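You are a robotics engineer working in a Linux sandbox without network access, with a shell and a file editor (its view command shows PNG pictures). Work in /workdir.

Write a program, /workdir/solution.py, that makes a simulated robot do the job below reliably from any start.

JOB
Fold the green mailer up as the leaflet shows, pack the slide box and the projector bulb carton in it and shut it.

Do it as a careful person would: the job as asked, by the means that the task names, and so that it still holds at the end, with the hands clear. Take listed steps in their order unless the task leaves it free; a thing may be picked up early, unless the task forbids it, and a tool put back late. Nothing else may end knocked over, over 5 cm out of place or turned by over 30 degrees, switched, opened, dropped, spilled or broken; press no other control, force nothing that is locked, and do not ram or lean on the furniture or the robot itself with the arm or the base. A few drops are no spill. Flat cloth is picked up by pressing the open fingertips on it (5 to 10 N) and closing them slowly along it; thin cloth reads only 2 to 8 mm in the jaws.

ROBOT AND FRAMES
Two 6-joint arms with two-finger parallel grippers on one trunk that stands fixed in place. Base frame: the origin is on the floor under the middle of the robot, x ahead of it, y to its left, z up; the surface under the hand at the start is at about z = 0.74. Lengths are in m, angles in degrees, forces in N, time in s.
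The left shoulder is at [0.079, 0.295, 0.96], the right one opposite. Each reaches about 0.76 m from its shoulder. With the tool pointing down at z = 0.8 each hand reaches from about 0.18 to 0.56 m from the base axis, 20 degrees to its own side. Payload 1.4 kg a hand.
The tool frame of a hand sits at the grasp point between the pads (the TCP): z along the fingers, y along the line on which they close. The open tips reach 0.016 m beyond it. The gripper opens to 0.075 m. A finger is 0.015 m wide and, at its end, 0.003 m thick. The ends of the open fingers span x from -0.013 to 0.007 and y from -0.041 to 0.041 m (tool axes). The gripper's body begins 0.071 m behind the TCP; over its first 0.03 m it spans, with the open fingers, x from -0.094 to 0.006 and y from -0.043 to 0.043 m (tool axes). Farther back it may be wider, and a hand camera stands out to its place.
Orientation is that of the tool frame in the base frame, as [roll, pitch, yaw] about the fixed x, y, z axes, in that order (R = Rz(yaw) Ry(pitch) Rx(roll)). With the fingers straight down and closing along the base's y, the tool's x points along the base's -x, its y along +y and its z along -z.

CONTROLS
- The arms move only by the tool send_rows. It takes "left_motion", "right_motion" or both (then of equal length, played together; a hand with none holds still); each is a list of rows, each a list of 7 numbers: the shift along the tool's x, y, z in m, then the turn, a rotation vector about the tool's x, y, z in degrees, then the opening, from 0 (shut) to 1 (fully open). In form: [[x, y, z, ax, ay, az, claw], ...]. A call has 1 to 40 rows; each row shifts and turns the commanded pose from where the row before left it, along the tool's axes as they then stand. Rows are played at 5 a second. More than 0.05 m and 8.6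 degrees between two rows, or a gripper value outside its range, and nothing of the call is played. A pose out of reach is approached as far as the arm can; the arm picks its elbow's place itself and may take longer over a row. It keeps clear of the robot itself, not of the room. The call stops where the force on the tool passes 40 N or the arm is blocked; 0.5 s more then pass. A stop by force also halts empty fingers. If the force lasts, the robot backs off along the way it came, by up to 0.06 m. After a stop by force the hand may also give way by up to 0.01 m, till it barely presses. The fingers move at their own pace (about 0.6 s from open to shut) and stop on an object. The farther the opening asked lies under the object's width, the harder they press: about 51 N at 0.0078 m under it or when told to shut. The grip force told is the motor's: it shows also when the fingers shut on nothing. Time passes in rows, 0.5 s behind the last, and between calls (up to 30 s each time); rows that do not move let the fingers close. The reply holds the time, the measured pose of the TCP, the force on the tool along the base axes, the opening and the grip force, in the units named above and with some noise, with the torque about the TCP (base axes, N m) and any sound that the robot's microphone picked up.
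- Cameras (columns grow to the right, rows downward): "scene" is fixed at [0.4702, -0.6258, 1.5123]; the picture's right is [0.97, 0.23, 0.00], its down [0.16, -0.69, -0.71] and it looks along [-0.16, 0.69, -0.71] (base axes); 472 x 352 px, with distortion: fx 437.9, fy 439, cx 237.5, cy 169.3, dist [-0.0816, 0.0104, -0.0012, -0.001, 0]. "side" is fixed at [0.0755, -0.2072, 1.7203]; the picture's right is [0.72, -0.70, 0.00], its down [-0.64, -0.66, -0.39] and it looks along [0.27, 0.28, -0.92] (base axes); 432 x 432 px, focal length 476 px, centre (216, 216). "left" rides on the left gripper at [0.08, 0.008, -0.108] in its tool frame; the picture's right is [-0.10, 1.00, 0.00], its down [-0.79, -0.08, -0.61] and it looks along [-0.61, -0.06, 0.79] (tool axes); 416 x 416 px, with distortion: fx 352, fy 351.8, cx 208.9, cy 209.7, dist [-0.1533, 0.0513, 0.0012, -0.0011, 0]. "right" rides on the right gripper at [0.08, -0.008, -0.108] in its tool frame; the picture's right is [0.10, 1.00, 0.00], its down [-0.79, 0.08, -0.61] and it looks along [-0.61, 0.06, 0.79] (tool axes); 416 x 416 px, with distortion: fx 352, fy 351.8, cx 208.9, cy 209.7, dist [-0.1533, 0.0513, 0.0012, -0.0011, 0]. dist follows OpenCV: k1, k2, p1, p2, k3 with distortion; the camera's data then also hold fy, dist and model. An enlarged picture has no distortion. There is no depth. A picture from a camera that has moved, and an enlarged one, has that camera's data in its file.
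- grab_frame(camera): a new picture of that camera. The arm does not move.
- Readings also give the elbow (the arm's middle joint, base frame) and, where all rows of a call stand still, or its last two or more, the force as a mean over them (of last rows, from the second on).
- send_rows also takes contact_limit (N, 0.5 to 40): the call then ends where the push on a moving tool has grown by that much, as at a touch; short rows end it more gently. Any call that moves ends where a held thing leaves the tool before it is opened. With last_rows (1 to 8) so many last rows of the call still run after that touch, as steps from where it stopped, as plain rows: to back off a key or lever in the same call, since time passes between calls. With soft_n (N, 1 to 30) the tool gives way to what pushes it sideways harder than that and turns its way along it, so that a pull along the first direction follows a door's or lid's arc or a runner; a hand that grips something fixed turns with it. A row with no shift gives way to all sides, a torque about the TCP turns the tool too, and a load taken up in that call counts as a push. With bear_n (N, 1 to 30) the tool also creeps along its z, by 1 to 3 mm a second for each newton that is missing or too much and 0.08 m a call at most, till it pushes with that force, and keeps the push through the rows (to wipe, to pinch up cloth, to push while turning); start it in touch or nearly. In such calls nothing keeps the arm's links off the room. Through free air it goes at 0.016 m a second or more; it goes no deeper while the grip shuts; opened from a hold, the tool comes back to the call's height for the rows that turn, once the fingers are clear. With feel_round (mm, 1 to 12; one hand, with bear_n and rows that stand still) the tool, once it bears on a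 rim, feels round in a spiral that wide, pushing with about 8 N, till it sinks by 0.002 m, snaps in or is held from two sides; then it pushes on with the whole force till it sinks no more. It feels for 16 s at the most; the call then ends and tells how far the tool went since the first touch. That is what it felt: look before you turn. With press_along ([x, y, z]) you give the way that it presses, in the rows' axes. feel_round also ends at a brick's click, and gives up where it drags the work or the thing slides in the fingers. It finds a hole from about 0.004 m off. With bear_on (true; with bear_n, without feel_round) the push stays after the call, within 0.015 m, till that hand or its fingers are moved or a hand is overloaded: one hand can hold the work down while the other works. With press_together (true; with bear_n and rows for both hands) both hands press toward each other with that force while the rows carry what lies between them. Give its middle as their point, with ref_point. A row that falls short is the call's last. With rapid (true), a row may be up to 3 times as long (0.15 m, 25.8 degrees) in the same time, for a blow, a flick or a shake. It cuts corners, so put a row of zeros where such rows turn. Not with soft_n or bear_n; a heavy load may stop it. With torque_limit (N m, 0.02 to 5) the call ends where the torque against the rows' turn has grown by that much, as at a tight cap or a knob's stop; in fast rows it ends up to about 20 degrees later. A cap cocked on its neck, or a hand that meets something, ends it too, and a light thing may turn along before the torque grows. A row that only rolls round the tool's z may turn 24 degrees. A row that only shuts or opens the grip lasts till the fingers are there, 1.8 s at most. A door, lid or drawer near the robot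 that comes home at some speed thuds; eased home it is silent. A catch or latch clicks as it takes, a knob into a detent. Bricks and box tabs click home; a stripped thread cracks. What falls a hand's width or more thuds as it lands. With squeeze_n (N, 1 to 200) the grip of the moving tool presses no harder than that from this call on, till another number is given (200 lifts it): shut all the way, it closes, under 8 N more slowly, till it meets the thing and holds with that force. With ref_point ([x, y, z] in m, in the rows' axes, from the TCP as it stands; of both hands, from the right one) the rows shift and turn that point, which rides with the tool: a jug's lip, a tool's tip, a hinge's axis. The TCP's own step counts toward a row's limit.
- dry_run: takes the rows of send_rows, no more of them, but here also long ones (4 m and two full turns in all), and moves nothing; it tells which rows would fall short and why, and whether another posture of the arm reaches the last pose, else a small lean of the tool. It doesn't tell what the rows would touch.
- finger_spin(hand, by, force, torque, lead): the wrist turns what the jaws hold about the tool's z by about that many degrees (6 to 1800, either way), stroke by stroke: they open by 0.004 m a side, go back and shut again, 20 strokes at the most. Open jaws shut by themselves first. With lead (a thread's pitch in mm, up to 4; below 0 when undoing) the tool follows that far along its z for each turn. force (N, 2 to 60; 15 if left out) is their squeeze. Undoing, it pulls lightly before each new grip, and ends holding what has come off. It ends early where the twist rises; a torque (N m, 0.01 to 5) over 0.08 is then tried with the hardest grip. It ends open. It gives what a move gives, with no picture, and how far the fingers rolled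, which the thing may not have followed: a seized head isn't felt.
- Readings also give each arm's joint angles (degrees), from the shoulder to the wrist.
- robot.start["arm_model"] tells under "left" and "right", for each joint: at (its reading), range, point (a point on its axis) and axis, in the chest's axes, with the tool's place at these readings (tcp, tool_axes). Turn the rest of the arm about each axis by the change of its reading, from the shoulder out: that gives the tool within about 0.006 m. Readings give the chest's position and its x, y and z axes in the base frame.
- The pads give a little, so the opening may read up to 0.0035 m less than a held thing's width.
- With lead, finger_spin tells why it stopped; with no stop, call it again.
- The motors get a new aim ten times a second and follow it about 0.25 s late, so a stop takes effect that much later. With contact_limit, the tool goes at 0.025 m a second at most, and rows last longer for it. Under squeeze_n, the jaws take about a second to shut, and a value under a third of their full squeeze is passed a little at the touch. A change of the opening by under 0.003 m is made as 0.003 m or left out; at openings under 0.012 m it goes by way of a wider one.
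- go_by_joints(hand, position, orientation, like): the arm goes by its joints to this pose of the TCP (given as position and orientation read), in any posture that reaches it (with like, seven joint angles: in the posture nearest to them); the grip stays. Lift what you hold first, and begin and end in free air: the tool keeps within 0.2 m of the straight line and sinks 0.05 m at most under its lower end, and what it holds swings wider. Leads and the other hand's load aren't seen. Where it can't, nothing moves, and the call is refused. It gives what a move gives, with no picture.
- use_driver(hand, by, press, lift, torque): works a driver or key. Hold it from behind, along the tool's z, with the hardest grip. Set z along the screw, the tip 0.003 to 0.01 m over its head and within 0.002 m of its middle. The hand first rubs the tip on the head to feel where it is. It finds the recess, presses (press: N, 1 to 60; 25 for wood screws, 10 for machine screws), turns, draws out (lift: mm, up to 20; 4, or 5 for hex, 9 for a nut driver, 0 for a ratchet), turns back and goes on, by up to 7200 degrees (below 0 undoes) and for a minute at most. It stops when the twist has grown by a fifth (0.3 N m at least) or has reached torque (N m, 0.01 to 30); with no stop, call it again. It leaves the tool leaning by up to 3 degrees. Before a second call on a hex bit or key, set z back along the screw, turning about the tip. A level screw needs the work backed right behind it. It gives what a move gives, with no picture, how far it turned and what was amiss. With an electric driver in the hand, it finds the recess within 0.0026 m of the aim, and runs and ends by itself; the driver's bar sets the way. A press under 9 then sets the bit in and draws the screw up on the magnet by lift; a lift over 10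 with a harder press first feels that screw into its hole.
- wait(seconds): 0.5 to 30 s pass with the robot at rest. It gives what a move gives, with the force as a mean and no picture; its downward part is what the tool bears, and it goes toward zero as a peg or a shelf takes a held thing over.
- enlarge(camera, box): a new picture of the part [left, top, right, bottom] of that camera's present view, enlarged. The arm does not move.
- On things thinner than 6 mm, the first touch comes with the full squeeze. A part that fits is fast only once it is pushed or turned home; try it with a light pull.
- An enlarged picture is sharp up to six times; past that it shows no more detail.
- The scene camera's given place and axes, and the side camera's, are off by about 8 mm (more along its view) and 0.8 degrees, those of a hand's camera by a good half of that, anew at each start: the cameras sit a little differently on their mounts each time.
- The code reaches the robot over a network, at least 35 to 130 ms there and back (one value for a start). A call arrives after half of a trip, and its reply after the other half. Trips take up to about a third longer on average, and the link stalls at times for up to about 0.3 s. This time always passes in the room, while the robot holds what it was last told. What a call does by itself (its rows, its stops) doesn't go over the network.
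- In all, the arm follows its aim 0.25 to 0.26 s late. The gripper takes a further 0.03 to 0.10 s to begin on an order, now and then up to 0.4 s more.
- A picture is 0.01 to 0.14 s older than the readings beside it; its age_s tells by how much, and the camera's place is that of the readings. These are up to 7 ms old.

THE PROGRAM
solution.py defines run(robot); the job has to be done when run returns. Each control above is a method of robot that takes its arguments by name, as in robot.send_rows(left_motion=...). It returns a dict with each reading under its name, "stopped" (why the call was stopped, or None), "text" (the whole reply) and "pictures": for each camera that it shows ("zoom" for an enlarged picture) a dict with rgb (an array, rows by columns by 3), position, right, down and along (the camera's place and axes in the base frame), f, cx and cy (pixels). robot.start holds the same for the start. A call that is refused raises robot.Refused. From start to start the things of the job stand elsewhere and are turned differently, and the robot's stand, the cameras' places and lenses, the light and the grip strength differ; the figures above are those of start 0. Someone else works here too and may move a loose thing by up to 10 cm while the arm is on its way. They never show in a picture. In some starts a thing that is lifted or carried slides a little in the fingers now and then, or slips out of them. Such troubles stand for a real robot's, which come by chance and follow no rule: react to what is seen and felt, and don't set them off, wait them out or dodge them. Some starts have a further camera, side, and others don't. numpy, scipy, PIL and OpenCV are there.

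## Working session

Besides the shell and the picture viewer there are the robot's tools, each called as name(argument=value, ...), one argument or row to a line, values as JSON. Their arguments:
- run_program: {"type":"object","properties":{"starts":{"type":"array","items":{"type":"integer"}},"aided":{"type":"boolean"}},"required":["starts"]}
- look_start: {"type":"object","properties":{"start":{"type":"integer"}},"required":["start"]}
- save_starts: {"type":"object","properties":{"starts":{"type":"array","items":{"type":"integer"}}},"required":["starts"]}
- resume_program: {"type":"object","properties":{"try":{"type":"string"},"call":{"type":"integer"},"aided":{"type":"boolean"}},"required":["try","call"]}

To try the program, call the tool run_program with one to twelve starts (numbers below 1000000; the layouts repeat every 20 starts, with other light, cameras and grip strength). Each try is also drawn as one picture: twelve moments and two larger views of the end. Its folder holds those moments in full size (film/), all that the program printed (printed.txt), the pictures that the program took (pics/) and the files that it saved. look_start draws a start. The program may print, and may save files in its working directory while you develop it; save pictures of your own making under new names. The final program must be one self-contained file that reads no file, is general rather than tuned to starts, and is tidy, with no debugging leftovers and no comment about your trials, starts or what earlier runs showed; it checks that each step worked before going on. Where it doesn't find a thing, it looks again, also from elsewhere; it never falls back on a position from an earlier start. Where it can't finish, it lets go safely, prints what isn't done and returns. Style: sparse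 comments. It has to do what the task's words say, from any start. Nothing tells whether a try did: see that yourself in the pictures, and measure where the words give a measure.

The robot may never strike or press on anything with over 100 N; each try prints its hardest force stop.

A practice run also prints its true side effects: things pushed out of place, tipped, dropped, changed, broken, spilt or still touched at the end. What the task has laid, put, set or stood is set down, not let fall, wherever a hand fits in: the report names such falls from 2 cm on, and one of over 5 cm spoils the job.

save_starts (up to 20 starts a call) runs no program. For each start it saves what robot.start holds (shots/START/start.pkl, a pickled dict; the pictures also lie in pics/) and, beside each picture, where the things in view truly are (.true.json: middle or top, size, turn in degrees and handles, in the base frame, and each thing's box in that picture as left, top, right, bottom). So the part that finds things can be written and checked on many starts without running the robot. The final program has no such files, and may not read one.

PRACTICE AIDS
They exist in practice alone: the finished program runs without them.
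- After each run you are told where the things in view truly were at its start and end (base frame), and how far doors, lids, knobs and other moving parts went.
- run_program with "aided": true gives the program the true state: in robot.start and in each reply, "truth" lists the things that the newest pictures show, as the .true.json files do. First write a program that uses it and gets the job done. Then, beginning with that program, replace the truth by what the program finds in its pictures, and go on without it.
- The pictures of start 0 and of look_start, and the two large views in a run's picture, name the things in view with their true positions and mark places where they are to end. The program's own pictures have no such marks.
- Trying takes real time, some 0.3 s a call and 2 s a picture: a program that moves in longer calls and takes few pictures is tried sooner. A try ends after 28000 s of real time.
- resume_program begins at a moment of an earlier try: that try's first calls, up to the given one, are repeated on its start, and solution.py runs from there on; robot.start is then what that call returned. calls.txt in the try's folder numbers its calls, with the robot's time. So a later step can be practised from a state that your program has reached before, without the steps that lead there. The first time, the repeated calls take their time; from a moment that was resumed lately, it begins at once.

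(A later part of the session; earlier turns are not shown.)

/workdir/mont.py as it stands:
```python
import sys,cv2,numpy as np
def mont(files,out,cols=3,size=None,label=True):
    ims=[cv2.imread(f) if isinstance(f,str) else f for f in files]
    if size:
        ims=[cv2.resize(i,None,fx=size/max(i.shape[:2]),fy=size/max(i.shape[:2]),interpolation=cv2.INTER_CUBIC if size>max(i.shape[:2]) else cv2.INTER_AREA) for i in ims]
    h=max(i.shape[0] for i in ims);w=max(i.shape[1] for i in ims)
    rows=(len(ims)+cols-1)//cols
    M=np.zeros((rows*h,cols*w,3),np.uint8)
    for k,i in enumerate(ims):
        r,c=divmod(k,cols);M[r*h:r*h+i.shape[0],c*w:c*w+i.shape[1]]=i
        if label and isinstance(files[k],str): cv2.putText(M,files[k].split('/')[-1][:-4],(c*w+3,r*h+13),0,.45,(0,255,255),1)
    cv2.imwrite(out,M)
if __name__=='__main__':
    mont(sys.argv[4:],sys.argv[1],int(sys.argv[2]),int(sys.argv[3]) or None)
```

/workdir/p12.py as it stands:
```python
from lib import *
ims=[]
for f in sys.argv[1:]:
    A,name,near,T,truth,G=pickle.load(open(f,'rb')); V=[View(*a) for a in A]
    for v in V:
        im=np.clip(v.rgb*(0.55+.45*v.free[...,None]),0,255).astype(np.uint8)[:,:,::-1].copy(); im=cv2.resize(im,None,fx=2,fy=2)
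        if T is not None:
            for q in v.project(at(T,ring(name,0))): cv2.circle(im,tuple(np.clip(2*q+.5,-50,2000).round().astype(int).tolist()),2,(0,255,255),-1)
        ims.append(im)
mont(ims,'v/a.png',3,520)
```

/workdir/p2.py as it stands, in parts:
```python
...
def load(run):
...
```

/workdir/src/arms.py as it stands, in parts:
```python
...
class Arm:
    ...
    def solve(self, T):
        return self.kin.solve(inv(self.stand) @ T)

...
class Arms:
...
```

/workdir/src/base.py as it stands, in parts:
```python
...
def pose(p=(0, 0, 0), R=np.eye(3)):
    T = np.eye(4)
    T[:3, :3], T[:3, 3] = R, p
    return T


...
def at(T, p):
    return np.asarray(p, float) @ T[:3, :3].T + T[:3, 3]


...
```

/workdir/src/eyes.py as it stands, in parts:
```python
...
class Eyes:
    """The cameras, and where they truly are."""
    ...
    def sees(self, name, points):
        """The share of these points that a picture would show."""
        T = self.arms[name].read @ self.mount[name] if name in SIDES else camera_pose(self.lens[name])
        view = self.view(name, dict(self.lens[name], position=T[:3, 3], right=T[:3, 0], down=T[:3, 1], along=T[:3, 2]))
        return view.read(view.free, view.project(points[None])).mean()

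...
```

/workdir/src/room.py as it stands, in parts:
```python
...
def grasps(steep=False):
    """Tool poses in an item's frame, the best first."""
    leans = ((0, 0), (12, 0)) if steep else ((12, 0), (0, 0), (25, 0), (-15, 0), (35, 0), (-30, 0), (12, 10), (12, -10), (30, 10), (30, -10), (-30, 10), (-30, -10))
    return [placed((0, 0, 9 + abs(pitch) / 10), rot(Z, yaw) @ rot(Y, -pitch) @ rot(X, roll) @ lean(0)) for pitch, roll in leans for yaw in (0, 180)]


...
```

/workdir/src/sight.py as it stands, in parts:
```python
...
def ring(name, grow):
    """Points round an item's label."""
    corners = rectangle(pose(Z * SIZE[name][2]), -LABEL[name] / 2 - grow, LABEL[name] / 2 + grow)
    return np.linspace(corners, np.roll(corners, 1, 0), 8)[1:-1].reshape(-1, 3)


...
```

run_program(
  starts=[18,6,19,16],
  aided=true,
)

```text
start 18: the program ran to its end; ended at 94 s after 86 calls; force stops 0; side effects: none; picture: runs/119_start18/film.png
truly, at the start (base frame, m): green mailer middle [0.336, -0.103, 0.741], turned -91.0 degrees; slide box middle [0.49, 0.253, 0.749], turned -8.0 degrees; green mailer inside top [0.34, -0.103, 0.743], turned -91.0 degrees; projector bulb carton middle [0.543, -0.367, 0.749], turned -74.0 degrees; pump strainer middle [0.375, 0.65, 0.904], turned -90.0 degrees; pump housing middle [0.384, 0.642, 0.869], turned -90.0 degrees; pump gasket middle [0.375, 0.65, 0.841], turned -90.0 degrees; scrap tray middle [0.45, 0.415, 0.754], turned -90.0 degrees; worn impeller middle [0.27, 0.46, 0.753], turned -90.0 degrees; pump motor middle [0.375, 0.65, 0.828], turned -90.0 degrees; knurled panel nut middle [0.26, -0.551, 0.755], turned -90.0 degrees; knurled panel nut middle [0.26, -0.609, 0.755], turned -90.0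 degrees; cartridge fuse middle [0.321, -0.58, 0.761], turned -90.0 degrees; cartridge fuse middle [0.369, -0.58, 0.761], turned -90.0 degrees; fuse parts board middle [0.35, -0.58, 0.752], turned -90.0 degrees; main plug middle [0.44, -0.58, 0.772], turned -90.0 degrees
truly, at the end (base frame, m): green mailer middle [0.336, -0.103, 0.741], turned -91.0 degrees; slide box middle [0.49, 0.253, 0.749], turned -8.0 degrees; green mailer inside top [0.34, -0.103, 0.743], turned -91.0 degrees; projector bulb carton middle [0.543, -0.367, 0.749], turned -74.0 degrees; scrap tray middle [0.45, 0.415, 0.754], turned -90.0 degrees; green mailer left inner wall middle [0.34, 0.084, 0.741], turned to -0.0 degrees (shut 90.0, open 0.0); green mailer left wall top middle [0.339, 0.049, 0.741], turned to -0.0 degrees (shut 90.0, open 0.0); knurled panel nut middle [0.26, -0.551, 0.755], turned -90.0 degrees; green mailer left back ear middle [0.421, -0.002, 0.741], turned to 0.0 degrees (shut 90.0, open 0.0); green mailer left lid wing middle [0.504, -0.01, 0.741], turned to 0.0 degrees (shut 90.0, open 0.0); cartridge fuse middle [0.321, -0.58, 0.761], turned -90.0 degrees; green mailer right inner wall middle [0.333, -0.29, 0.741], turned to -0.0 degrees (shut 90.0, open 0.0); cartridge fuse middle [0.369, -0.58, 0.761], turned -90.0 degrees; green mailer left outer wall middle [0.338, 0.013, 0.741], turned to -0.0 degrees (shut 90.0, open 0.0); knurled panel nut middle [0.26, -0.609, 0.755], turned -90.0 degrees; fuse parts board middle [0.35, -0.58, 0.752], turned -90.0 degrees
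truly, parts that move: green mailer right inner wall turns from 90 (shut) to 0 (open) degrees: -0 at the start, -0 to -0 on the way, -0 at the end; green mailer right wall top turns from 90 (shut) to 0 (open) degrees: -0 at the start, -0 to -0 on the way, -0 at the end; green mailer right outer wall turns from 90 (shut) to 0 (open) degrees: -0 at the start, -0 to -0 on the way, -0 at the end; green mailer right front ear turns from 90 (shut) to 0 (open) degrees: -0 at the start, -0 to -0 on the way, -0 at the end; green mailer back wall turns from 90 (shut) to 0 (open) degrees: -0 at the start, -0 to -0 on the way, -0 at the end; green mailer left back ear turns from 90 (shut) to 0 (open) degrees: 0 at the start, 0 to 0 on the way, 0 at the end; green mailer lid turns from 90 (shut) to 0 (open) degrees: -0 at the start, -0 to -0 on the way, -0 at the end; green mailer left outer wall turns from 90 (shut) to 0 (open) degrees: -0 at the start, -0 to -0 on the way, -0 at the end
survey [12, 11] 27 chi 0.51 0.94 [-1 2 0] [1 1 -0 1 4 -2] [0 0 0 -1 1 -1]
== survey 62 t=84
 @67 item slide 1.00 [488 255 740] [-0 -1 1 -1]
 @72 item bulb  0.97 [542 -362 740] [-2 -0 1 -0]
 @74 item slide 0.33 [503 240 740] [16 -14 1 89]
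 @78 item slide 0.33 [494 242 740] [7 -13 1 89]
 @79 item slide 0.33 [438 434 740] [-74 170 1 69]
 @80 item slide 0.10 [323 401 740] [-183 121 1 -46]
 @84 item slide 0.42 [369 -603 740] [-1 -867 1 -3]
TROUBLE there is no place for the slide box
end l [147 358 54] e [0 -2 0] g75.0
end r [-49 -322 222] e [-0 -0 0] g75.0

start 6: the program ran to its end; ended at 163 s after 126 calls; force stops 0; side effects: ml box left side is still touched; picture: runs/119_start6/film.png
truly, at the start (base frame, m): green mailer middle [0.283, 0.184, 0.741], turned -124.0 degrees; slide box middle [0.484, 0.311, 0.749], turned 95.0 degrees; green mailer inside top [0.287, 0.181, 0.743], turned -124.0 degrees; projector bulb carton middle [0.302, -0.078, 0.749], turned -52.0 degrees; green mailer right back ear middle [0.295, 0.053, 0.741], turned to 0.0 degrees (shut 90.0, open 0.0); green mailer right wall top middle [0.199, 0.058, 0.741], turned to -0.0 degrees (shut 90.0, open 0.0); green mailer right inner wall middle [0.179, 0.029, 0.741], turned to -0.0 degrees (shut 90.0, open 0.0); green mailer right outer wall middle [0.219, 0.087, 0.741], turned to -0.0 degrees (shut 90.0, open 0.0); green mailer right lid wing middle [0.368, 0.012, 0.741], turned to 0.0 degrees (shut 90.0, open 0.0); green mailer back wall middle [0.353, 0.137, 0.741], turned to -0.0 degrees (shut 90.0, open 0.0); green mailer left front ear middle [0.272, 0.315, 0.741], turned to -0.0 degrees (shut 90.0, open 0.0); green mailer lid middle [0.422, 0.091, 0.741], turned to -0.0 degrees (shut 90.0, open 0.0); green mailer left inner wall middle [0.387, 0.339, 0.741], turned to -0.0 degrees (shut 90.0, open 0.0); green mailer left wall top middle [0.368, 0.31, 0.741], turned to -0.0 degrees (shut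 90.0, open 0.0); green mailer right front ear middle [0.158, 0.144, 0.741], turned to -0.0 degrees (shut 90.0, open 0.0); green mailer left outer wall middle [0.348, 0.28, 0.741], turned to -0.0 degrees (shut 90.0, open 0.0)
truly, at the end (base frame, m): green mailer middle [0.277, -0.015, 0.742], turned -90.0 degrees; slide box middle [0.494, 0.28, 0.749], turned -180.0 degrees; green mailer inside top [0.281, -0.015, 0.743], turned -90.0 degrees; projector bulb carton middle [0.514, -0.232, 0.749], turned 90.0 degrees; green mailer left back ear middle [0.36, 0.087, 0.743], turned to 2.9 degrees (shut 90.0, open 0.0); green mailer left outer wall middle [0.278, 0.101, 0.741], turned to -0.0 degrees (shut 90.0, open 0.0); green mailer left wall top middle [0.278, 0.137, 0.741], turned to 0.5 degrees (shut 90.0, open 0.0); green mailer left inner wall middle [0.278, 0.171, 0.742], turned to 0.3 degrees (shut 90.0, open 0.0); green mailer right inner wall middle [0.277, -0.202, 0.742], turned to -0.0 degrees (shut 90.0, open 0.0); green mailer back wall middle [0.362, -0.015, 0.741], turned to 0.0 degrees (shut 90.0, open 0.0); green mailer left lid wing middle [0.444, 0.08, 0.742], turned to 0.1 degrees (shut 90.0, open 0.0); green mailer right wall top middle [0.277, -0.167, 0.742], turned to 0.6 degrees (shut 90.0, open 0.0); green mailer left front ear middle [0.195, 0.087, 0.742], turned to 0.1 degrees (shut 90.0, open 0.0); green mailer right outer wall middle [0.277, -0.131, 0.742], turned to -0.0 degrees (shut 90.0, open 0.0); green mailer lid middle [0.444, -0.016, 0.742], turned to 0.3 degrees (shut 90.0, open 0.0); green mailer front wall middle [0.194, -0.015, 0.742], turned to 0.2 degrees (shut 90.0, open 0.0)
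truly, parts that move: green mailer right back ear turns from 90 (shut) to 0 (open) degrees: 0 at the start, 0 to 0.2 on the way, 0.2 at the end; green mailer right wall top turns from 90 (shut) to 0 (open) degrees: -0 at the start, -0 to 0.6 on the way, 0.6 at the end; green mailer right inner wall turns from 90 (shut) to 0 (open) degrees: -0 at the start, -0 to -0 on the way, -0 at the end; green mailer right outer wall turns from 90 (shut) to 0 (open) degrees: -0 at the start, -0 to -0 on the way, -0 at the end; green mailer right lid wing turns from 90 (shut) to 0 (open) degrees: 0 at the start, 0 to 0.1 on the way, 0.1 at the end; green mailer back wall turns from 90 (shut) to 0 (open) degrees: -0 at the start, -0 to 2.3 on the way, 0 at the end; green mailer left front ear turns from 90 (shut) to 0 (open) degrees: -0 at the start, -0 to 0.1 on the way, 0.1 at the end; green mailer lid turns from 90 (shut) to 0 (open) degrees: -0 at the start, -2.5 to 0.3 on the way, 0.3 at the end
survey [12, 11] 27 chi 0.53 0.94 [-6 -4 0] [-1 0 0 2 -0 2] [-0 1 -0 1 -1 -1]
== survey 62 t=79
 @67 item slide 1.00 [475 312 740] [-1 1 1 -1]
 @73 item bulb  0.99 [295 -75 740] [-2 1 1 -1]
 @75 item slide 0.88 [476 313 740] [0 0 1 -1]
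picked l [95 218 9] e [-2 -1 -1] g53.6
put l [124 200 9] e [-3 -3 -1] g53.6
 @83 item slide 0.96 [487 283 740] [-1 -1 1 -0]
 @86 item bulb  0.67 [295 -74 740] [-3 1 1 -0]
picked r [160 -205 9] e [-0 -1 -2] g39.0
put r [425 -215 9] e [-3 -3 -2] g39.0
 @94 item bulb  0.80 [505 -229 740] [2 4 1 -3]
 @96 square [276 185] -34   
slid l [1 14 1] e [3 7 2] g0.0
slid r [138 -196 1] e [-2 7 3] g0.0
 @107 slide [267 75] -16 E[-2 1 -0]  
slid l [-28 29 1] e [2 7 2] g0.0
slid r [88 -207 1] e [1 8 2] g0.0
 @118 slide [268 -14] 0 E[-2 0 0]  
== square 119 t=148
pry1 l [77 107 2] e [4 -3 -0] g70.1
STOP left hand out of reach, approached as far as the arm can: row 8 (row 8: the arm would meet the robot's body; short by 0.002 m and 4.0 degrees)
TROUBLE a move ended early: left hand out of reach, approached as far as the arm can: row 8 (row 8: the arm would meet the robot's body; short by 0.002 m and 4.0 degrees)
end l [60 107 17] e [0 0 0] g50.2
end r [0 -200 100] e [1 0 -1] g0.0

start 19: the program crashed; ended at 110 s after 85 calls; force stops 0; side effects: none; picture: runs/119_start19/film.png
truly, at the start (base frame, m): green mailer middle [0.247, -0.025, 0.741], turned -65.0 degrees; slide box middle [0.377, 0.215, 0.749], turned -173.0 degrees; green mailer inside top [0.251, -0.024, 0.743], turned -65.0 degrees; projector bulb carton middle [0.482, -0.277, 0.749], turned -90.0 degrees; cartridge fuse middle [0.319, -0.53, 0.761], turned -90.0 degrees; main plug middle [0.39, -0.53, 0.772], turned -90.0 degrees; cartridge fuse middle [0.271, -0.53, 0.761], turned -90.0 degrees; fuse parts board middle [0.3, -0.53, 0.752], turned -90.0 degrees; green mailer left back ear middle [0.279, 0.103, 0.741], turned to 0.0 degrees (shut 90.0, open 0.0); green mailer left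 lid wing middle [0.358, 0.131, 0.741], turned to 0.0 degrees (shut 90.0, open 0.0); knurled panel nut middle [0.21, -0.559, 0.755], turned -90.0 degrees; knurled panel nut middle [0.21, -0.501, 0.755], turned -90.0 degrees; green mailer back wall middle [0.324, 0.01, 0.741], turned to -0.0 degrees (shut 90.0, open 0.0); green mailer lid middle [0.398, 0.045, 0.741], turned to -0.0 degrees (shut 90.0, open 0.0); green mailer left outer wall middle [0.199, 0.08, 0.741], turned to -0.0 degrees (shut 90.0, open 0.0); green mailer left wall top middle [0.184, 0.113, 0.741], turned to -0.0 degrees (shut 90.0, open 0.0)
truly, at the end (base frame, m): green mailer middle [0.247, -0.025, 0.741], turned -65.0 degrees; slide box middle [0.472, 0.29, 0.749], turned 179.0 degrees; green mailer inside top [0.251, -0.024, 0.743], turned -65.0 degrees; projector bulb carton middle [0.482, -0.277, 0.749], turned -90.0 degrees; green mailer right inner wall middle [0.326, -0.195, 0.741], turned to -0.0 degrees (shut 90.0, open 0.0); scrap tray middle [0.4, 0.465, 0.754], turned -90.0 degrees; green mailer right wall top middle [0.311, -0.163, 0.741], turned to -0.0 degrees (shut 90.0, open 0.0); green mailer left lid wing middle [0.358, 0.131, 0.741], turned to 0.0 degrees (shut 90.0, open 0.0); green mailer right back ear middle [0.365, -0.084, 0.741], turned to 0.0 degrees (shut 90.0, open 0.0); green mailer tuck flap middle [0.47, 0.078, 0.741], turned to -0.0 degrees (shut 90.0, open 0.0); green mailer right outer wall middle [0.296, -0.131, 0.741], turned to -0.0 degrees (shut 90.0, open 0.0); green mailer right lid wing middle [0.438, -0.042, 0.741], turned to 0.0 degrees (shut 90.0, open 0.0); green mailer lid middle [0.398, 0.045, 0.741], turned to -0.0 degrees (shut 90.0, open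 0.0); main plug middle [0.39, -0.53, 0.772], turned -90.0 degrees; green mailer left back ear middle [0.279, 0.103, 0.741], turned to 0.0 degrees (shut 90.0, open 0.0); green mailer right front ear middle [0.216, -0.153, 0.741], turned to -0.0 degrees (shut 90.0, open 0.0)
truly, parts that move: green mailer left back ear turns from 90 (shut) to 0 (open) degrees: 0 at the start, 0 to 0 on the way, 0 at the end; green mailer left lid wing turns from 90 (shut) to 0 (open) degrees: 0 at the start, 0 to 0 on the way, 0 at the end; green mailer back wall turns from 90 (shut) to 0 (open) degrees: -0 at the start, -0 to -0 on the way, -0 at the end; green mailer lid turns from 90 (shut) to 0 (open) degrees: -0 at the start, -0 to -0 on the way, -0 at the end; green mailer left outer wall turns from 90 (shut) to 0 (open) degrees: -0 at the start, -0 to -0 on the way, -0 at the end; green mailer left wall top turns from 90 (shut) to 0 (open) degrees: -0 at the start, -0 to -0 on the way, -0 at the end; green mailer right inner wall turns from 90 (shut) to 0 (open) degrees: -0 at the start, -0 to -0 on the way, -0 at the end; green mailer right wall top turns from 90 (shut) to 0 (open) degrees: -0 at the start, -0 to -0 on the way, -0 at the end
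survey [11, 12] 27 chi 0.47 0.86 [-1 3 -0] [-1 0 -0 2 -1 -2] [-0 -0 -0 -1 -2 2]
== survey 62 t=84
 @68 item slide 1.00 [372 216 740] [3 1 1 -0]
 @73 item bulb  0.96 [478 -272 740] [-3 -2 1 0]
 @76 item slide 0.68 [372 217 740] [3 -0 1 1]
picked l [216 164 9] e [0 1 -2] g53.8
put l [338 193 9] e [-3 2 -3] g53.8
 @84 item slide 0.76 [468 291 740] [3 1 1 -0]
Traceback (most recent call last):
  File "solution.py", line 1504, in run
    getattr(JOB, name)()
    ~~~~~~~~~~~~~~~~~~^^
  File "solution.py", line 995, in square
    self.clear(sweep(self.frame, home) + ELBOW_ROOM, [])
    ~~~~~~~~~~^^^^^^^^^^^^^^^^^^^^^^^^^^^^^^^^^^^^^^^^^^
  File "solution.py", line 932, in clear
    side, G, spot = self.pick(name, parking)
                    ~~~~~~~~~^^^^^^^^^^^^^^^
  File "solution.py", line 893, in pick
    self.find(name)
    ~~~~~~~~~^^^^^^
  File "solution.py", line 873, in find
    if name in self.item and self.spot_item(name, self.item[name]):
                             ~~~~~~~~~~~~~~^^^^^^^^^^^^^^^^^^^^^^^
  File "solution.py", line 865, in spot_item
    score, T = match_label(views, name, near)
               ~~~~~~~~~~~^^^^^^^^^^^^^^^^^^^
  File "solution.py", line 577, in match_label
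    T = scan(probes, scan(probes, near, 0.03, 90)[0], 0.005, 8, 7)[0]
                     ~~~~^^^^^^^^^^^^^^^^^^^^^^^^
  File "solution.py", line 534, in scan
    yaw, shift = np.unravel_index((scores - 1e-3 * np.abs(yaws)[:, None] - np.linalg.norm(shifts, axis=1)).argmax(), scores.shape)
                                   ~~~~~~~~~~~~~~~~~~~~~~~~~~~~~~~~~~~~~~^~~~~~~~~~~~~~~~~~~~~~~~~~~~~~~~
ValueError: operands could not be broadcast together with shapes (21,21) (441,)

start 16: the program ran to its end; ended at 399 s after 285 calls; force stops 0; side effects: ml box right inner is still touched; picture: runs/119_start16/film.png
truly, at the start (base frame, m): green mailer middle [0.414, -0.036, 0.741], turned -57.0 degrees; slide box middle [0.598, 0.247, 0.749], turned -161.0 degrees; green mailer inside top [0.417, -0.034, 0.743], turned -57.0 degrees; projector bulb carton middle [0.622, -0.124, 0.749], turned -128.0 degrees; green mailer front wall middle [0.344, -0.082, 0.741], turned to 0.0 degrees (shut 90.0, open 0.0); green mailer right front ear middle [0.401, -0.168, 0.741], turned to -0.0 degrees (shut 90.0, open 0.0); green mailer left front ear middle [0.288, 0.004, 0.741], turned to -0.0 degrees (shut 90.0, open 0.0); green mailer right outer wall middle [0.477, -0.133, 0.741], turned to -0.0 degrees (shut 90.0, open 0.0); steel wing nut middle [0.444, 0.646, 0.917], turned -90.0 degrees; green mailer left outer wall middle [0.35, 0.06, 0.741], turned to -0.0 degrees (shut 90.0, open 0.0); green mailer right wall top middle [0.497, -0.163, 0.741], turned to -0.0 degrees (shut 90.0, open 0.0); worn impeller middle [0.37, 0.51, 0.753], turned -90.0 degrees; green mailer right inner wall middle [0.516, -0.193, 0.741], turned to -0.0 degrees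 (shut 90.0, open 0.0); green mailer left wall top middle [0.33, 0.09, 0.741], turned to -0.0 degrees (shut 90.0, open 0.0); green mailer back wall middle [0.484, 0.01, 0.741], turned to -0.0 degrees (shut 90.0, open 0.0); green mailer right back ear middle [0.539, -0.077, 0.741], turned to 0.0 degrees (shut 90.0, open 0.0)
truly, at the end (base frame, m): green mailer middle [0.415, -0.011, 0.742], turned -101.0 degrees; slide box middle [0.469, 0.247, 0.749], turned 148.0 degrees; green mailer inside top [0.419, -0.012, 0.743], turned -101.0 degrees; projector bulb carton middle [0.492, -0.279, 0.749], turned 179.0 degrees; green mailer right inner wall middle [0.38, -0.195, 0.741], turned to 0.8 degrees (shut 90.0, open 0.0); green mailer right wall top middle [0.387, -0.16, 0.741], turned to -0.7 degrees (shut 90.0, open 0.0); green mailer right outer wall middle [0.393, -0.125, 0.742], turned to -0.0 degrees (shut 90.0, open 0.0); green mailer right front ear middle [0.34, -0.101, 0.772], turned to -11.8 degrees (shut 90.0, open 0.0); green mailer front wall middle [0.363, -0.001, 0.774], turned to 88.1 degrees (shut 90.0, open 0.0); green mailer right back ear middle [0.457, -0.124, 0.771], turned to -0.6 degrees (shut 90.0, open 0.0); green mailer right lid wing middle [0.484, -0.122, 0.85], turned to 0.0 degrees (shut 90.0, open 0.0); green mailer left front ear middle [0.378, 0.1, 0.772], turned to -11.8 degrees (shut 90.0, open 0.0); green mailer back wall middle [0.476, -0.023, 0.772], turned to 71.1 degrees (shut 90.0, open 0.0); green mailer lid middle [0.502, -0.028, 0.85], turned to -0.2 degrees (shut 90.0, open 0.0); green mailer tuck flap middle [0.528, -0.033, 0.924], turned to -0.0 degrees (shut 90.0, open 0.0); green mailer left outer wall middle [0.437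, 0.103, 0.742], turned to -0.0 degrees (shut 90.0, open 0.0)
truly, parts that move: green mailer front wall turns from 90 (shut) to 0 (open) degrees: 0 at the start, -1.8 to 147.8 on the way, 88.1 at the end; green mailer right front ear turns from 90 (shut) to 0 (open) degrees: -0 at the start, -26.8 to 2.9 on the way, -11.8 at the end; green mailer left front ear turns from 90 (shut) to 0 (open) degrees: -0 at the start, -26.8 to 0.1 on the way, -11.8 at the end; green mailer right outer wall turns from 90 (shut) to 0 (open) degrees: -0 at the start, -3.6 to 0.9 on the way, -0 at the end; green mailer left outer wall turns from 90 (shut) to 0 (open) degrees: -0 at the start, -0.1 to 4.1 on the way, -0 at the end; green mailer right wall top turns from 90 (shut) to 0 (open) degrees: -0 at the start, -1 to 1.6 on the way, -0.7 at the end; green mailer right inner wall turns from 90 (shut) to 0 (open) degrees: -0 at the start, -0.1 to 2.6 on the way, 0.8 at the end; green mailer left wall top turns from 90 (shut) to 0 (open) degrees: -0 at the start, -0.1 to 0.8 on the way, 0.6 at the end
survey [12, 12] 28 chi 0.48 1.02 [4 -2 0] [1 0 -1 -2 2 4] [0 0 -0 -2 1 -2]
== survey 62 t=79
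 @67 item slide 0.99 [603 245 740] [-1 3 1 -1]
 @72 item bulb  1.00 [626 -123 740] [1 -1 1 -1]
 @74 item slide 0.46 [597 236 740] [8 10 1 2]
picked l [299 129 10] e [0 1 -2] g53.6
put l [225 249 10] e [-3 2 -2] g53.6
 @83 item slide 0.96 [478 294 740] [-3 -1 1 1]
 @86 item bulb  0.36 [626 -123 740] [1 -1 1 -1]
 @91 item bulb  0.37 [622 -92 740] [-22 -23 1 88]
 @97 item bulb  0.37 [621 -93 740] [-20 -23 1 -88]
 @106 item bulb  1.00 [626 -124 740] [1 -0 1 -1]
 @109 item bulb  0.35 [626 -124 740] [1 -1 1 -1]
 @115 item bulb  0.63 [627 -122 740] [-0 -1 1 1]
picked r [127 -186 11] e [-1 3 -4] g39.0
put r [-62 -251 11] e [-5 3 -3] g39.0
 @125 item bulb  0.81 [496 -279 740] [2 0 1 -0]
 @126 square [419 -36] 33   
slid l [-18 193 1] e [1 -5 2] g0.0
slid r [-137 -51 1] e [16 -2 3] g0.0
 @137 slide [337 -15] 12   
slid l [-16 148 1] e [1 -0 2] g0.0
slid r [-84 -114 1] e [16 1 3] g0.0
 @148 slide [309 -7] 3   
slid l [-12 133 1] e [-7 3 1] g0.0
slid r [-28 -137 1] e [14 4 3] g0.0
 @159 slide [309 -8] 3   
slid l [-12 133 1] e [-5 2 1] g0.0
slid r [-28 -136 1] e [11 2 3] g0.0
 @170 slide [308 -8] 2   
== square 171 t=179
pry1 l [77 107 2] e [2 -3 0] g70.5
pry2 l [66 107 28] e [1 -2 -4] g57.2
 @181 pry_back [303 -10] 2   ba=15
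== pry_back 182 t=200
raised l [-0 61 63] e [13 3 12] g59.3
 @196 raise_back [301 -5] 4 E[-0 2 -0]  ba=55 Lbaea=4?
== raise_back 197 t=238
 @204 over_back [302 -5] 4 E[2 1 -0]  
in l [88 64 38] e [1 1 1] g0.0
fold 156 l [7 64 27] e [8 4 4] g0.0
 @211 fold [299 -6] 6 E[3 0 -0]  ba=82 Lbaea=-1
== over_back 214 t=276
slid l [118 120 1] e [-14 4 1] g0.0
slid r [85 -148 1] e [-30 -1 2] g0.0
 @225 slide [395 -12] -3   ba=76?
slid l [-18 137 1] e [1 -2 2] g0.0
slid r [-1 -133 1] e [-15 -3 1] g0.0
 @236 slide [395 -12] -3   
slid l [-17 136 1] e [1 1 2] g0.0
slid r [-3 -133 1] e [-14 -3 1] g0.0
 @247 slide [396 -11] -2   
== shift 249 t=309
pry1 l [-81 66 2] e [-3 -2 0] g66.8
pry2 l [-76 66 19] e [0 -2 -4] g49.9
 @256 pry_front [394 -12] -2   fr=9 ba=71 Lwi=-3?
pry1 l [-80 66 2] e [-5 0 0] g65.8
pry2 l [-75 66 19] e [-6 2 -1] g60.6
 @263 pry_front [391 -12] -2   fr=19
== pry_front 264 t=344
~1 fold 156 l [-6 -45 26] e [-25 13 -22] g0.0
 @276 fold [421 -13] -11 E[2 -2 -0]  fr=56 Lto=3?
fold 166 l [-2 -45 18] e [-9 -5 17] g0.0
 @283 fold [421 -13] -11 E[2 -2 -0]  fr=88 Lfrea=-11 Rfrea=-9/-12
== fold_front 285 t=399
```

```bash
cd /workdir && for d in runs/118_* runs/119_*; do echo $d $(ls $d/pics/*.png | wc -l) $(stat -c %y $d/cp_*.pkl $d/film.png $d/solution.py $d/pics/000_left.png| cut -c12-19 | sort | tr '\n' ' '); done; stat -c '%y %n' runs/119_start16/see_*.pkl | cut -c12-21,36-; nproc
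```

```text
runs/118_start16 42 00:00:00 00:00:00 04:09:12 04:10:58 04:11:05
runs/118_start19 42 00:00:00 00:00:00 04:09:12 04:11:07 04:11:14
runs/118_start6 42 00:00:00 00:00:00 04:09:12 04:10:57 04:11:05
runs/119_start16 135 00:00:00 00:00:00 04:15:53 04:17:59 04:20:52 04:21:25 04:22:20 04:23:24 04:24:16 04:25:02 04:26:29
runs/119_start18 59 00:00:00 00:00:00 04:15:49 04:17:52
runs/119_start19 50 00:00:00 00:00:00 04:15:54 04:17:59
runs/119_start6 64 00:00:00 00:00:00 04:15:52 04:17:53 04:19:47
04:19:36.1 runs/119_start16/see_126.pkl
04:20:04.3 runs/119_start16/see_137.pkl
04:20:22.8 runs/119_start16/see_148.pkl
04:20:36.6 runs/119_start16/see_159.pkl
04:20:51.4 runs/119_start16/see_170.pkl
04:21:23.9 runs/119_start16/see_181.pkl
04:22:18.6 runs/119_start16/see_196.pkl
04:22:29.4 runs/119_start16/see_204.pkl
04:23:15.9 runs/119_start16/see_211.pkl
04:23:45.4 runs/119_start16/see_225.pkl
04:23:59.8 runs/119_start16/see_236.pkl
04:24:14.1 runs/119_start16/see_247.pkl
04:24:38.1 runs/119_start16/see_256.pkl
04:25:01.0 runs/119_start16/see_263.pkl
04:25:44.8 runs/119_start16/see_276.pkl
04:26:24.9 runs/119_start16/see_283.pkl
2
```

```bash
cd /workdir && python3 p12.py runs/119_start18/item_074_sl.pkl runs/119_start16/item_074_sl.pkl runs/119_start16/item_086_bu.pkl runs/119_start6/item_086_bu.pkl && python3 - <<'E'
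import cv2
a=cv2.imread('v/a.png'); cv2.imwrite('v/a.png',cv2.resize(a,None,fx=.75,fy=.75,interpolation=cv2.INTER_AREA)); print(a.shape)
E
sed -n '264,280p' runs/119_start16/calls.txt | cut -c1-150; ls runs/119_start16/film
```

```text
(1040, 1560, 3)
264 343.9 s wait
265 345.3 s send_rows
266 346.5 s send_rows
267 348.0 s send_rows
268 350.9 s send_rows
269 352.9 s send_rows
270 356.3 s send_rows
271 371.9 s wait
272 373.5 s send_rows
273 373.6 s enlarge
274 373.6 s grab_frame
275 373.7 s grab_frame
276 373.8 s enlarge
277 378.5 s send_rows
278 394.1 s wait
279 395.6 s send_rows
280 395.7 s enlarge
00_0s.png
01_22s.png
02_42s.png
03_68s.png
04_90s.png
05_118s.png
06_142s.png
07_177s.png
08_219s.png
09_281s.png
10_330s.png
11_399s.png
```

View /workdir/v/a.png

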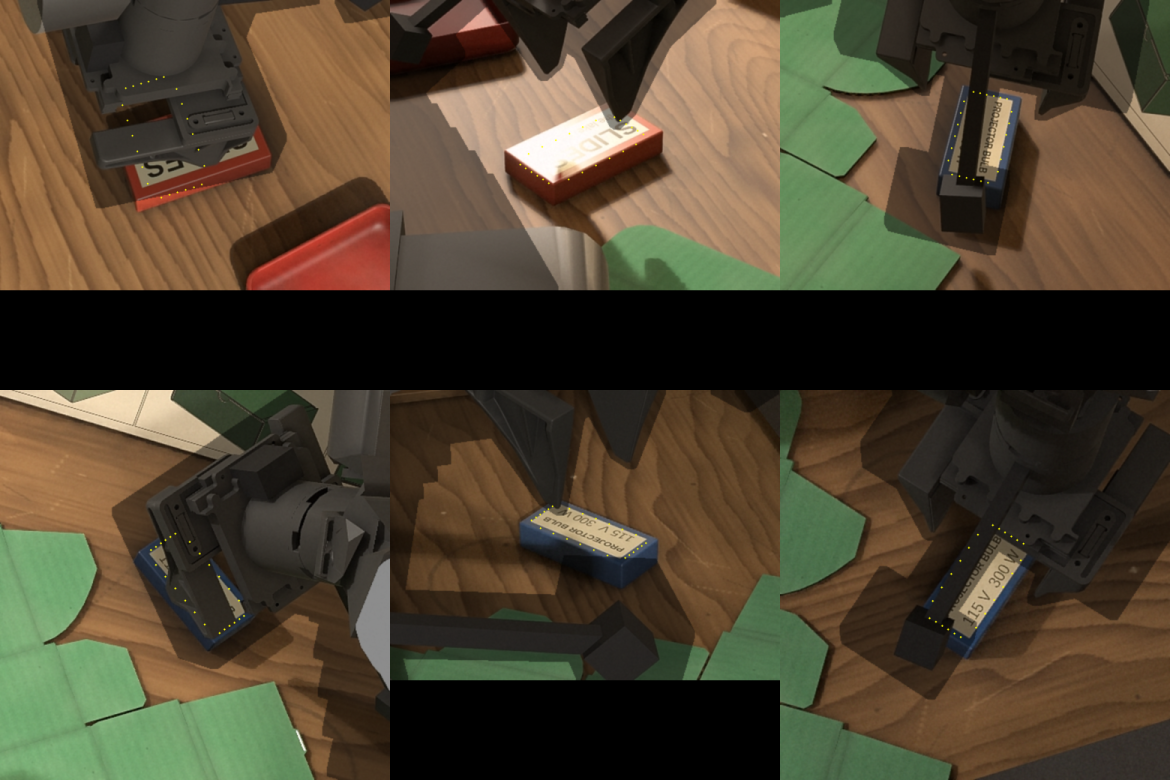

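```bash
cd /workdir && cat > p14.py <<'E'
from lib import *
class R: pass
r=R(); r.start=pickle.load(open('shots/18/start.pkl','rb')); arms=Arms(r); E=Eyes(r,arms); a=arms['left']
T=pose([.45,.25,.74])
for G in grasps()[:12:2]:
    out=[]
    for up in (.045,.06,.08):
      for dx in (0,-.02):
        P=pose(up*Z)@T@G@pose(dx*X); a.read=P; a.q=a.kin.solve(P)[0]
        out.append(E.sees('left',at(T,ring('slide box',.004))))
    print(np.round(G[:3,2],2),np.round(out,2))
E
python3 p14.py; ls runs/119_start16/pics/*.png | tail -22 | tr '\n' ' '; python3 mont.py v/a.png 4 380 $(ls runs/119_start16/pics/*.png | tail -12)
```

```text
[ 0.21  0.   -0.98] [1.   0.75 1.   0.75 1.   0.71]
[ 0.  0. -1.] [1.   0.88 1.   0.76 1.   0.75]
[ 0.42  0.   -0.91] [1.   0.75 1.   0.71 0.75 0.62]
[-0.26  0.   -0.97] [1. 1. 1. 1. 1. 1.]
[ 0.57  0.   -0.82] [1.   0.75 1.   0.67 0.71 0.54]
[-0.5   0.   -0.87] [0.75 0.75 0.75 0.75 1.   1.  ]
runs/119_start16/pics/255_left.png runs/119_start16/pics/256_zoom.png runs/119_start16/pics/265_zoom.png runs/119_start16/pics/266_right.png runs/119_start16/pics/267_left.png runs/119_start16/pics/268_zoom.png runs/119_start16/pics/276_zoom.png runs/119_start16/pics/277_right.png runs/119_start16/pics/278_left.png runs/119_start16/pics/279_zoom.png runs/119_start16/pics/288_right.png runs/119_start16/pics/289_zoom.png runs/119_start16/pics/296_right.png runs/119_start16/pics/297_zoom.png runs/119_start16/pics/309_zoom.png runs/119_start16/pics/310_right.png runs/119_start16/pics/311_left.png runs/119_start16/pics/312_zoom.png runs/119_start16/pics/317_zoom.png runs/119_start16/pics/318_right.png runs/119_start16/pics/319_left.png runs/119_start16/pics/320_zoom.png 
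```

View /workdir/v/a.png

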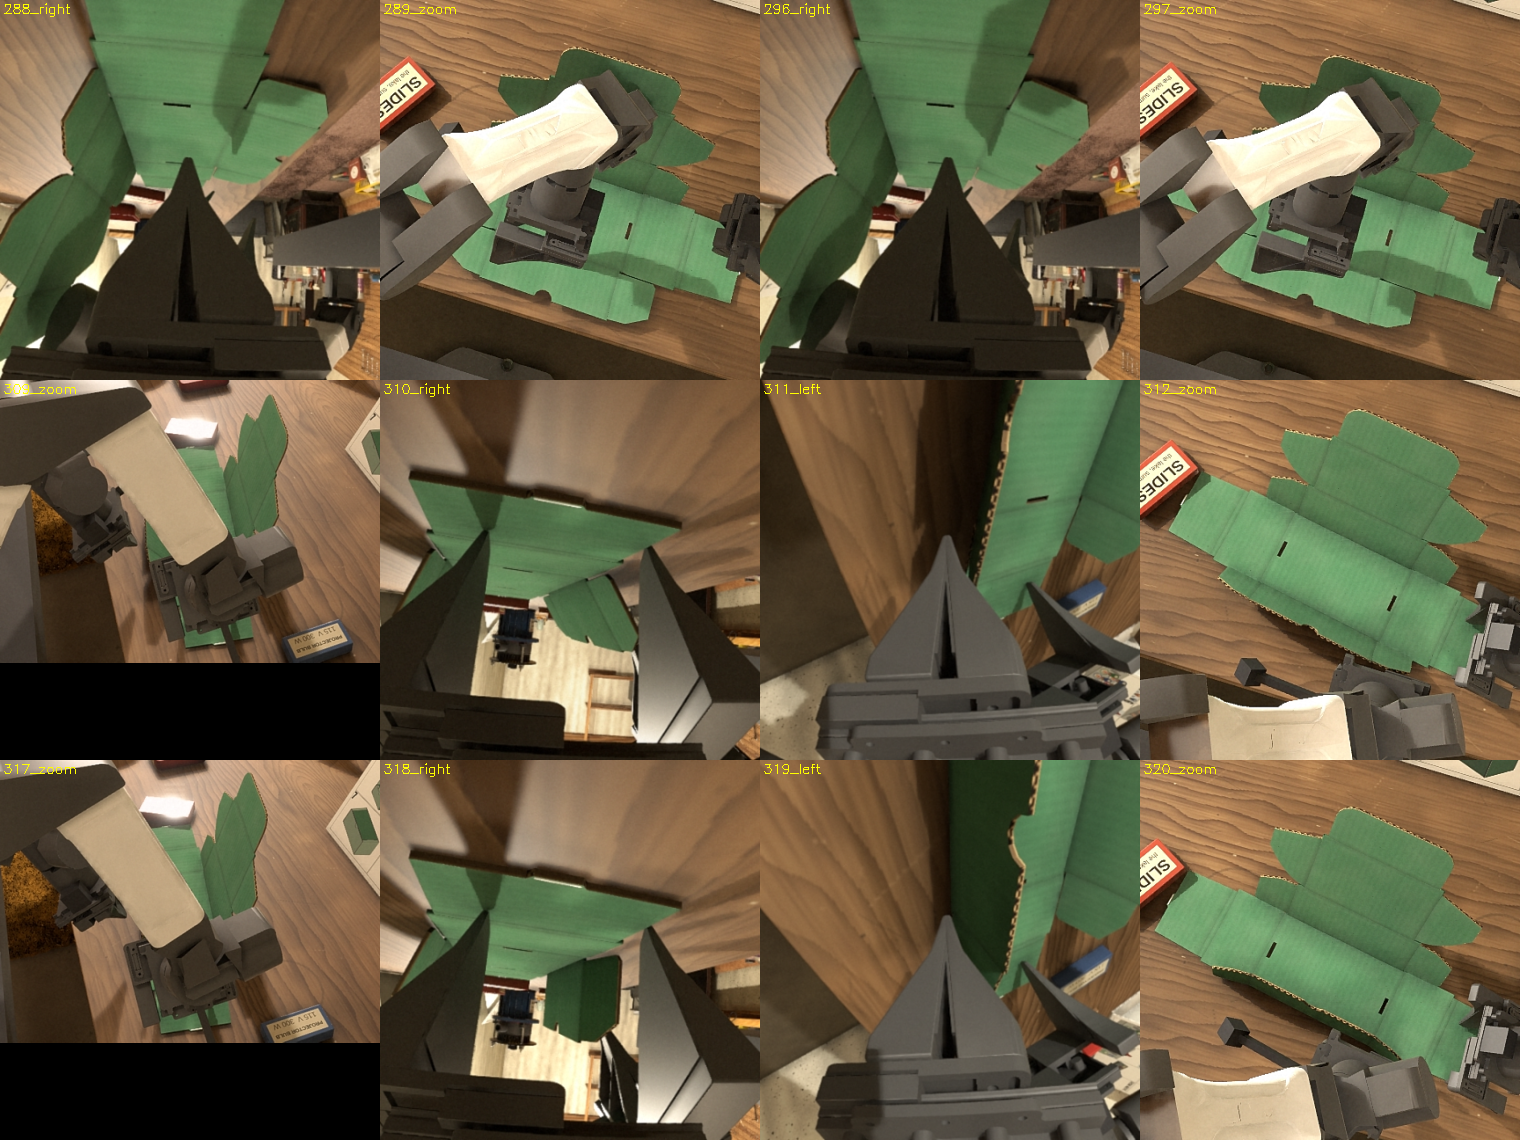

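```bash
cd /workdir && python3 - <<'E'
from lib import *
for f in sorted(glob.glob('runs/119_start16/see_*.pkl')):
    t=pickle.load(open(f,'rb'))[5]
    print(f[-7:-4],[(v['centre'],v['yaw']) for k,v in t.items() if k=='slide box'],[(v['centre'],v['yaw']) for k,v in t.items() if k=='projector bulb carton'])
E
cat clr.py | head -50
```

```text
126 [([0.472, 0.293, 0.749], -180.0)] [([0.492, -0.279, 0.749], 179.0)]
137 [([0.472, 0.293, 0.749], -180.0)] [([0.492, -0.279, 0.749], 179.0)]
148 [([0.472, 0.293, 0.749], -180.0)] [([0.492, -0.279, 0.749], 179.0)]
159 [([0.472, 0.293, 0.749], -180.0)] [([0.492, -0.279, 0.749], 179.0)]
170 [([0.472, 0.293, 0.749], -180.0)] [([0.492, -0.279, 0.749], 179.0)]
181 [([0.472, 0.293, 0.749], -180.0)] [([0.492, -0.279, 0.749], 179.0)]
196 [([0.472, 0.293, 0.749], -180.0)] [([0.492, -0.279, 0.749], 179.0)]
204 [([0.472, 0.293, 0.749], -180.0)] [([0.492, -0.279, 0.749], 179.0)]
211 [([0.469, 0.247, 0.749], 148.0)] [([0.492, -0.279, 0.749], 179.0)]
225 [([0.469, 0.247, 0.749], 148.0)] [([0.492, -0.279, 0.749], 179.0)]
236 [([0.469, 0.247, 0.749], 148.0)] [([0.492, -0.279, 0.749], 179.0)]
247 [([0.469, 0.247, 0.749], 148.0)] [([0.492, -0.279, 0.749], 179.0)]
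256 [([0.469, 0.247, 0.749], 148.0)] [([0.492, -0.279, 0.749], 179.0)]
263 [([0.469, 0.247, 0.749], 148.0)] [([0.492, -0.279, 0.749], 179.0)]
276 [([0.469, 0.247, 0.749], 148.0)] [([0.492, -0.279, 0.749], 179.0)]
283 [([0.469, 0.247, 0.749], 148.0)] [([0.492, -0.279, 0.749], 179.0)]
import pickle
for f in ('base','model','arms'): exec(open(f'/workdir/src/{f}.py').read())
from scipy.spatial.distance import cdist
st=pickle.load(open('/workdir/shots/18/start.pkl','rb'))
K={s:Kin(st['arm_model'][s],np.array(st['chest position'])) for s in SIDES}
def line(a,b,r,step=8):
    a,b=np.array(a,float),np.array(b,float); n=max(2,int(np.linalg.norm(b-a)/step)+1)
    return np.c_[np.linspace(a,b,n),np.full(n,r)]
import functools
@functools.lru_cache(None)
def hand(gap,sign):
    P={}; f=[]; t0=[]
    for z,x0 in ((15,-5),(10,-11),(4,-17),(-3,-24),(-11,-32),(-20,-41),(-30,-52),(-40,-66),(-52,-96)):
        r=(2.5+.28*(16-z))/2
        for s in (1,-1): (t0 if z>5 else f).append(line([6-r,s*(gap/2+r),z],[x0+r,s*(gap/2+r),z],r))
    P['tip']=np.vstack(t0); P['finger']=np.vstack(f)
    w=max(44,gap/2+27)
    P['rail']=np.vstack([line([-91,y,z],[-1,y,z],7,10) for y in np.linspace(-37,37,7) for z in (-67,-81)]+[line([-91,s*(w-5),-65],[-1,s*(w-5),-65],5,10) for s in (1,-1)])
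    P['box']=line([-85,-5,-97],[-85,5,-97],12)
    P['cyl']=line([-44,0,-100],[-44,0,-170],29,15)
    P['cam']=np.vstack([line([-15,0,-122],[80,8*sign,-122],6),line([88,8*sign,-121],[88,8*sign,-121],18)])
    return {k:v/1000 for k,v in P.items()}
def body(s,T,gap):
    k=K[s]; q,m=k.solve(T); F,p,a=k.chain(q)
    P={n:np.c_[at(T,v[:,:3]),v[:,3]] for n,v in hand(round(gap*1000),1 if s=='left' else -1).items()}
    w=at(T,[-.044,0,-.166])
    P['m5']=line(w*1e3,(w+a[4]*.042)*1e3,30,15)/1e3
    P['j4']=line(p[3]*1e3,p[4]*1e3,32,15)/1e3
    P['fore']=line(p[2]*1e3,p[3]*1e3,32,15)/1e3
    return P,q,m
def poly_d(Q,O):
    A,B=O,np.roll(O,-1,0); E=B-A; D=Q[:,None]-A
    t=np.clip((D*E).sum(2)/(E*E).sum(1),0,1); d=np.linalg.norm(D-t[...,None]*E,axis=2).min(1)
    c=((A[:,1]>Q[:,1:])!=(B[:,1]>Q[:,1:]))&(Q[:,:1]<A[:,0]+(Q[:,1:]-A[:,1])*E[:,0]/np.where(E[:,1]==0,1e-12,E[:,1]))
    return np.where(c.sum(1)%2,0,d)
def dists(P,frame,ang):
    out={}; names=list(P); S=np.vstack([P[n] for n in names]); idx=np.cumsum([0]+[len(P[n]) for n in names[:-1]])
    def put(k,d):
        for n,v in zip(names,np.minimum.reduceat(d-S[:,3],idx)): out[n,k]=v*1000
    for k,T in panel_poses(frame,ang).items():
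        if abs(T[2,2]-1)<1e-6 and T[2,3]<.742: continue
        Q=at(inv(T),S[:,:3]); put(k,np.hypot(poly_d(Q[:,:2],PANELS[k][3]),Q[:,2])-HALF)
    put('table',S[:,2]-.743)
    d=np.maximum(np.array([-1,-1,.80])-S[:,:3],S[:,:3]-[.16,1,.89]); put('plate',np.linalg.norm(np.maximum(d,0),axis=1)+np.minimum(d.max(1),0))
    return out
def report(tag,frame,ang,hands,below=12,skip=('tip',)):
    B={}; s=tag
    for side,(T,gap) in hands.items():
        P,q,m=body(side,T,gap); B[side]=P; d=dists(P,frame,ang)
        s+=f" | {side[0]} q{q.round().astype(int).tolist()} sp{m:.0f} "+" ".join(f"{a}/{b.replace('left ','L').replace('right ','R')}:{v:.0f}" for (a,b),v in sorted(d.items(),key=lambda kv:kv[1]) if v<below and a not in skip)
```

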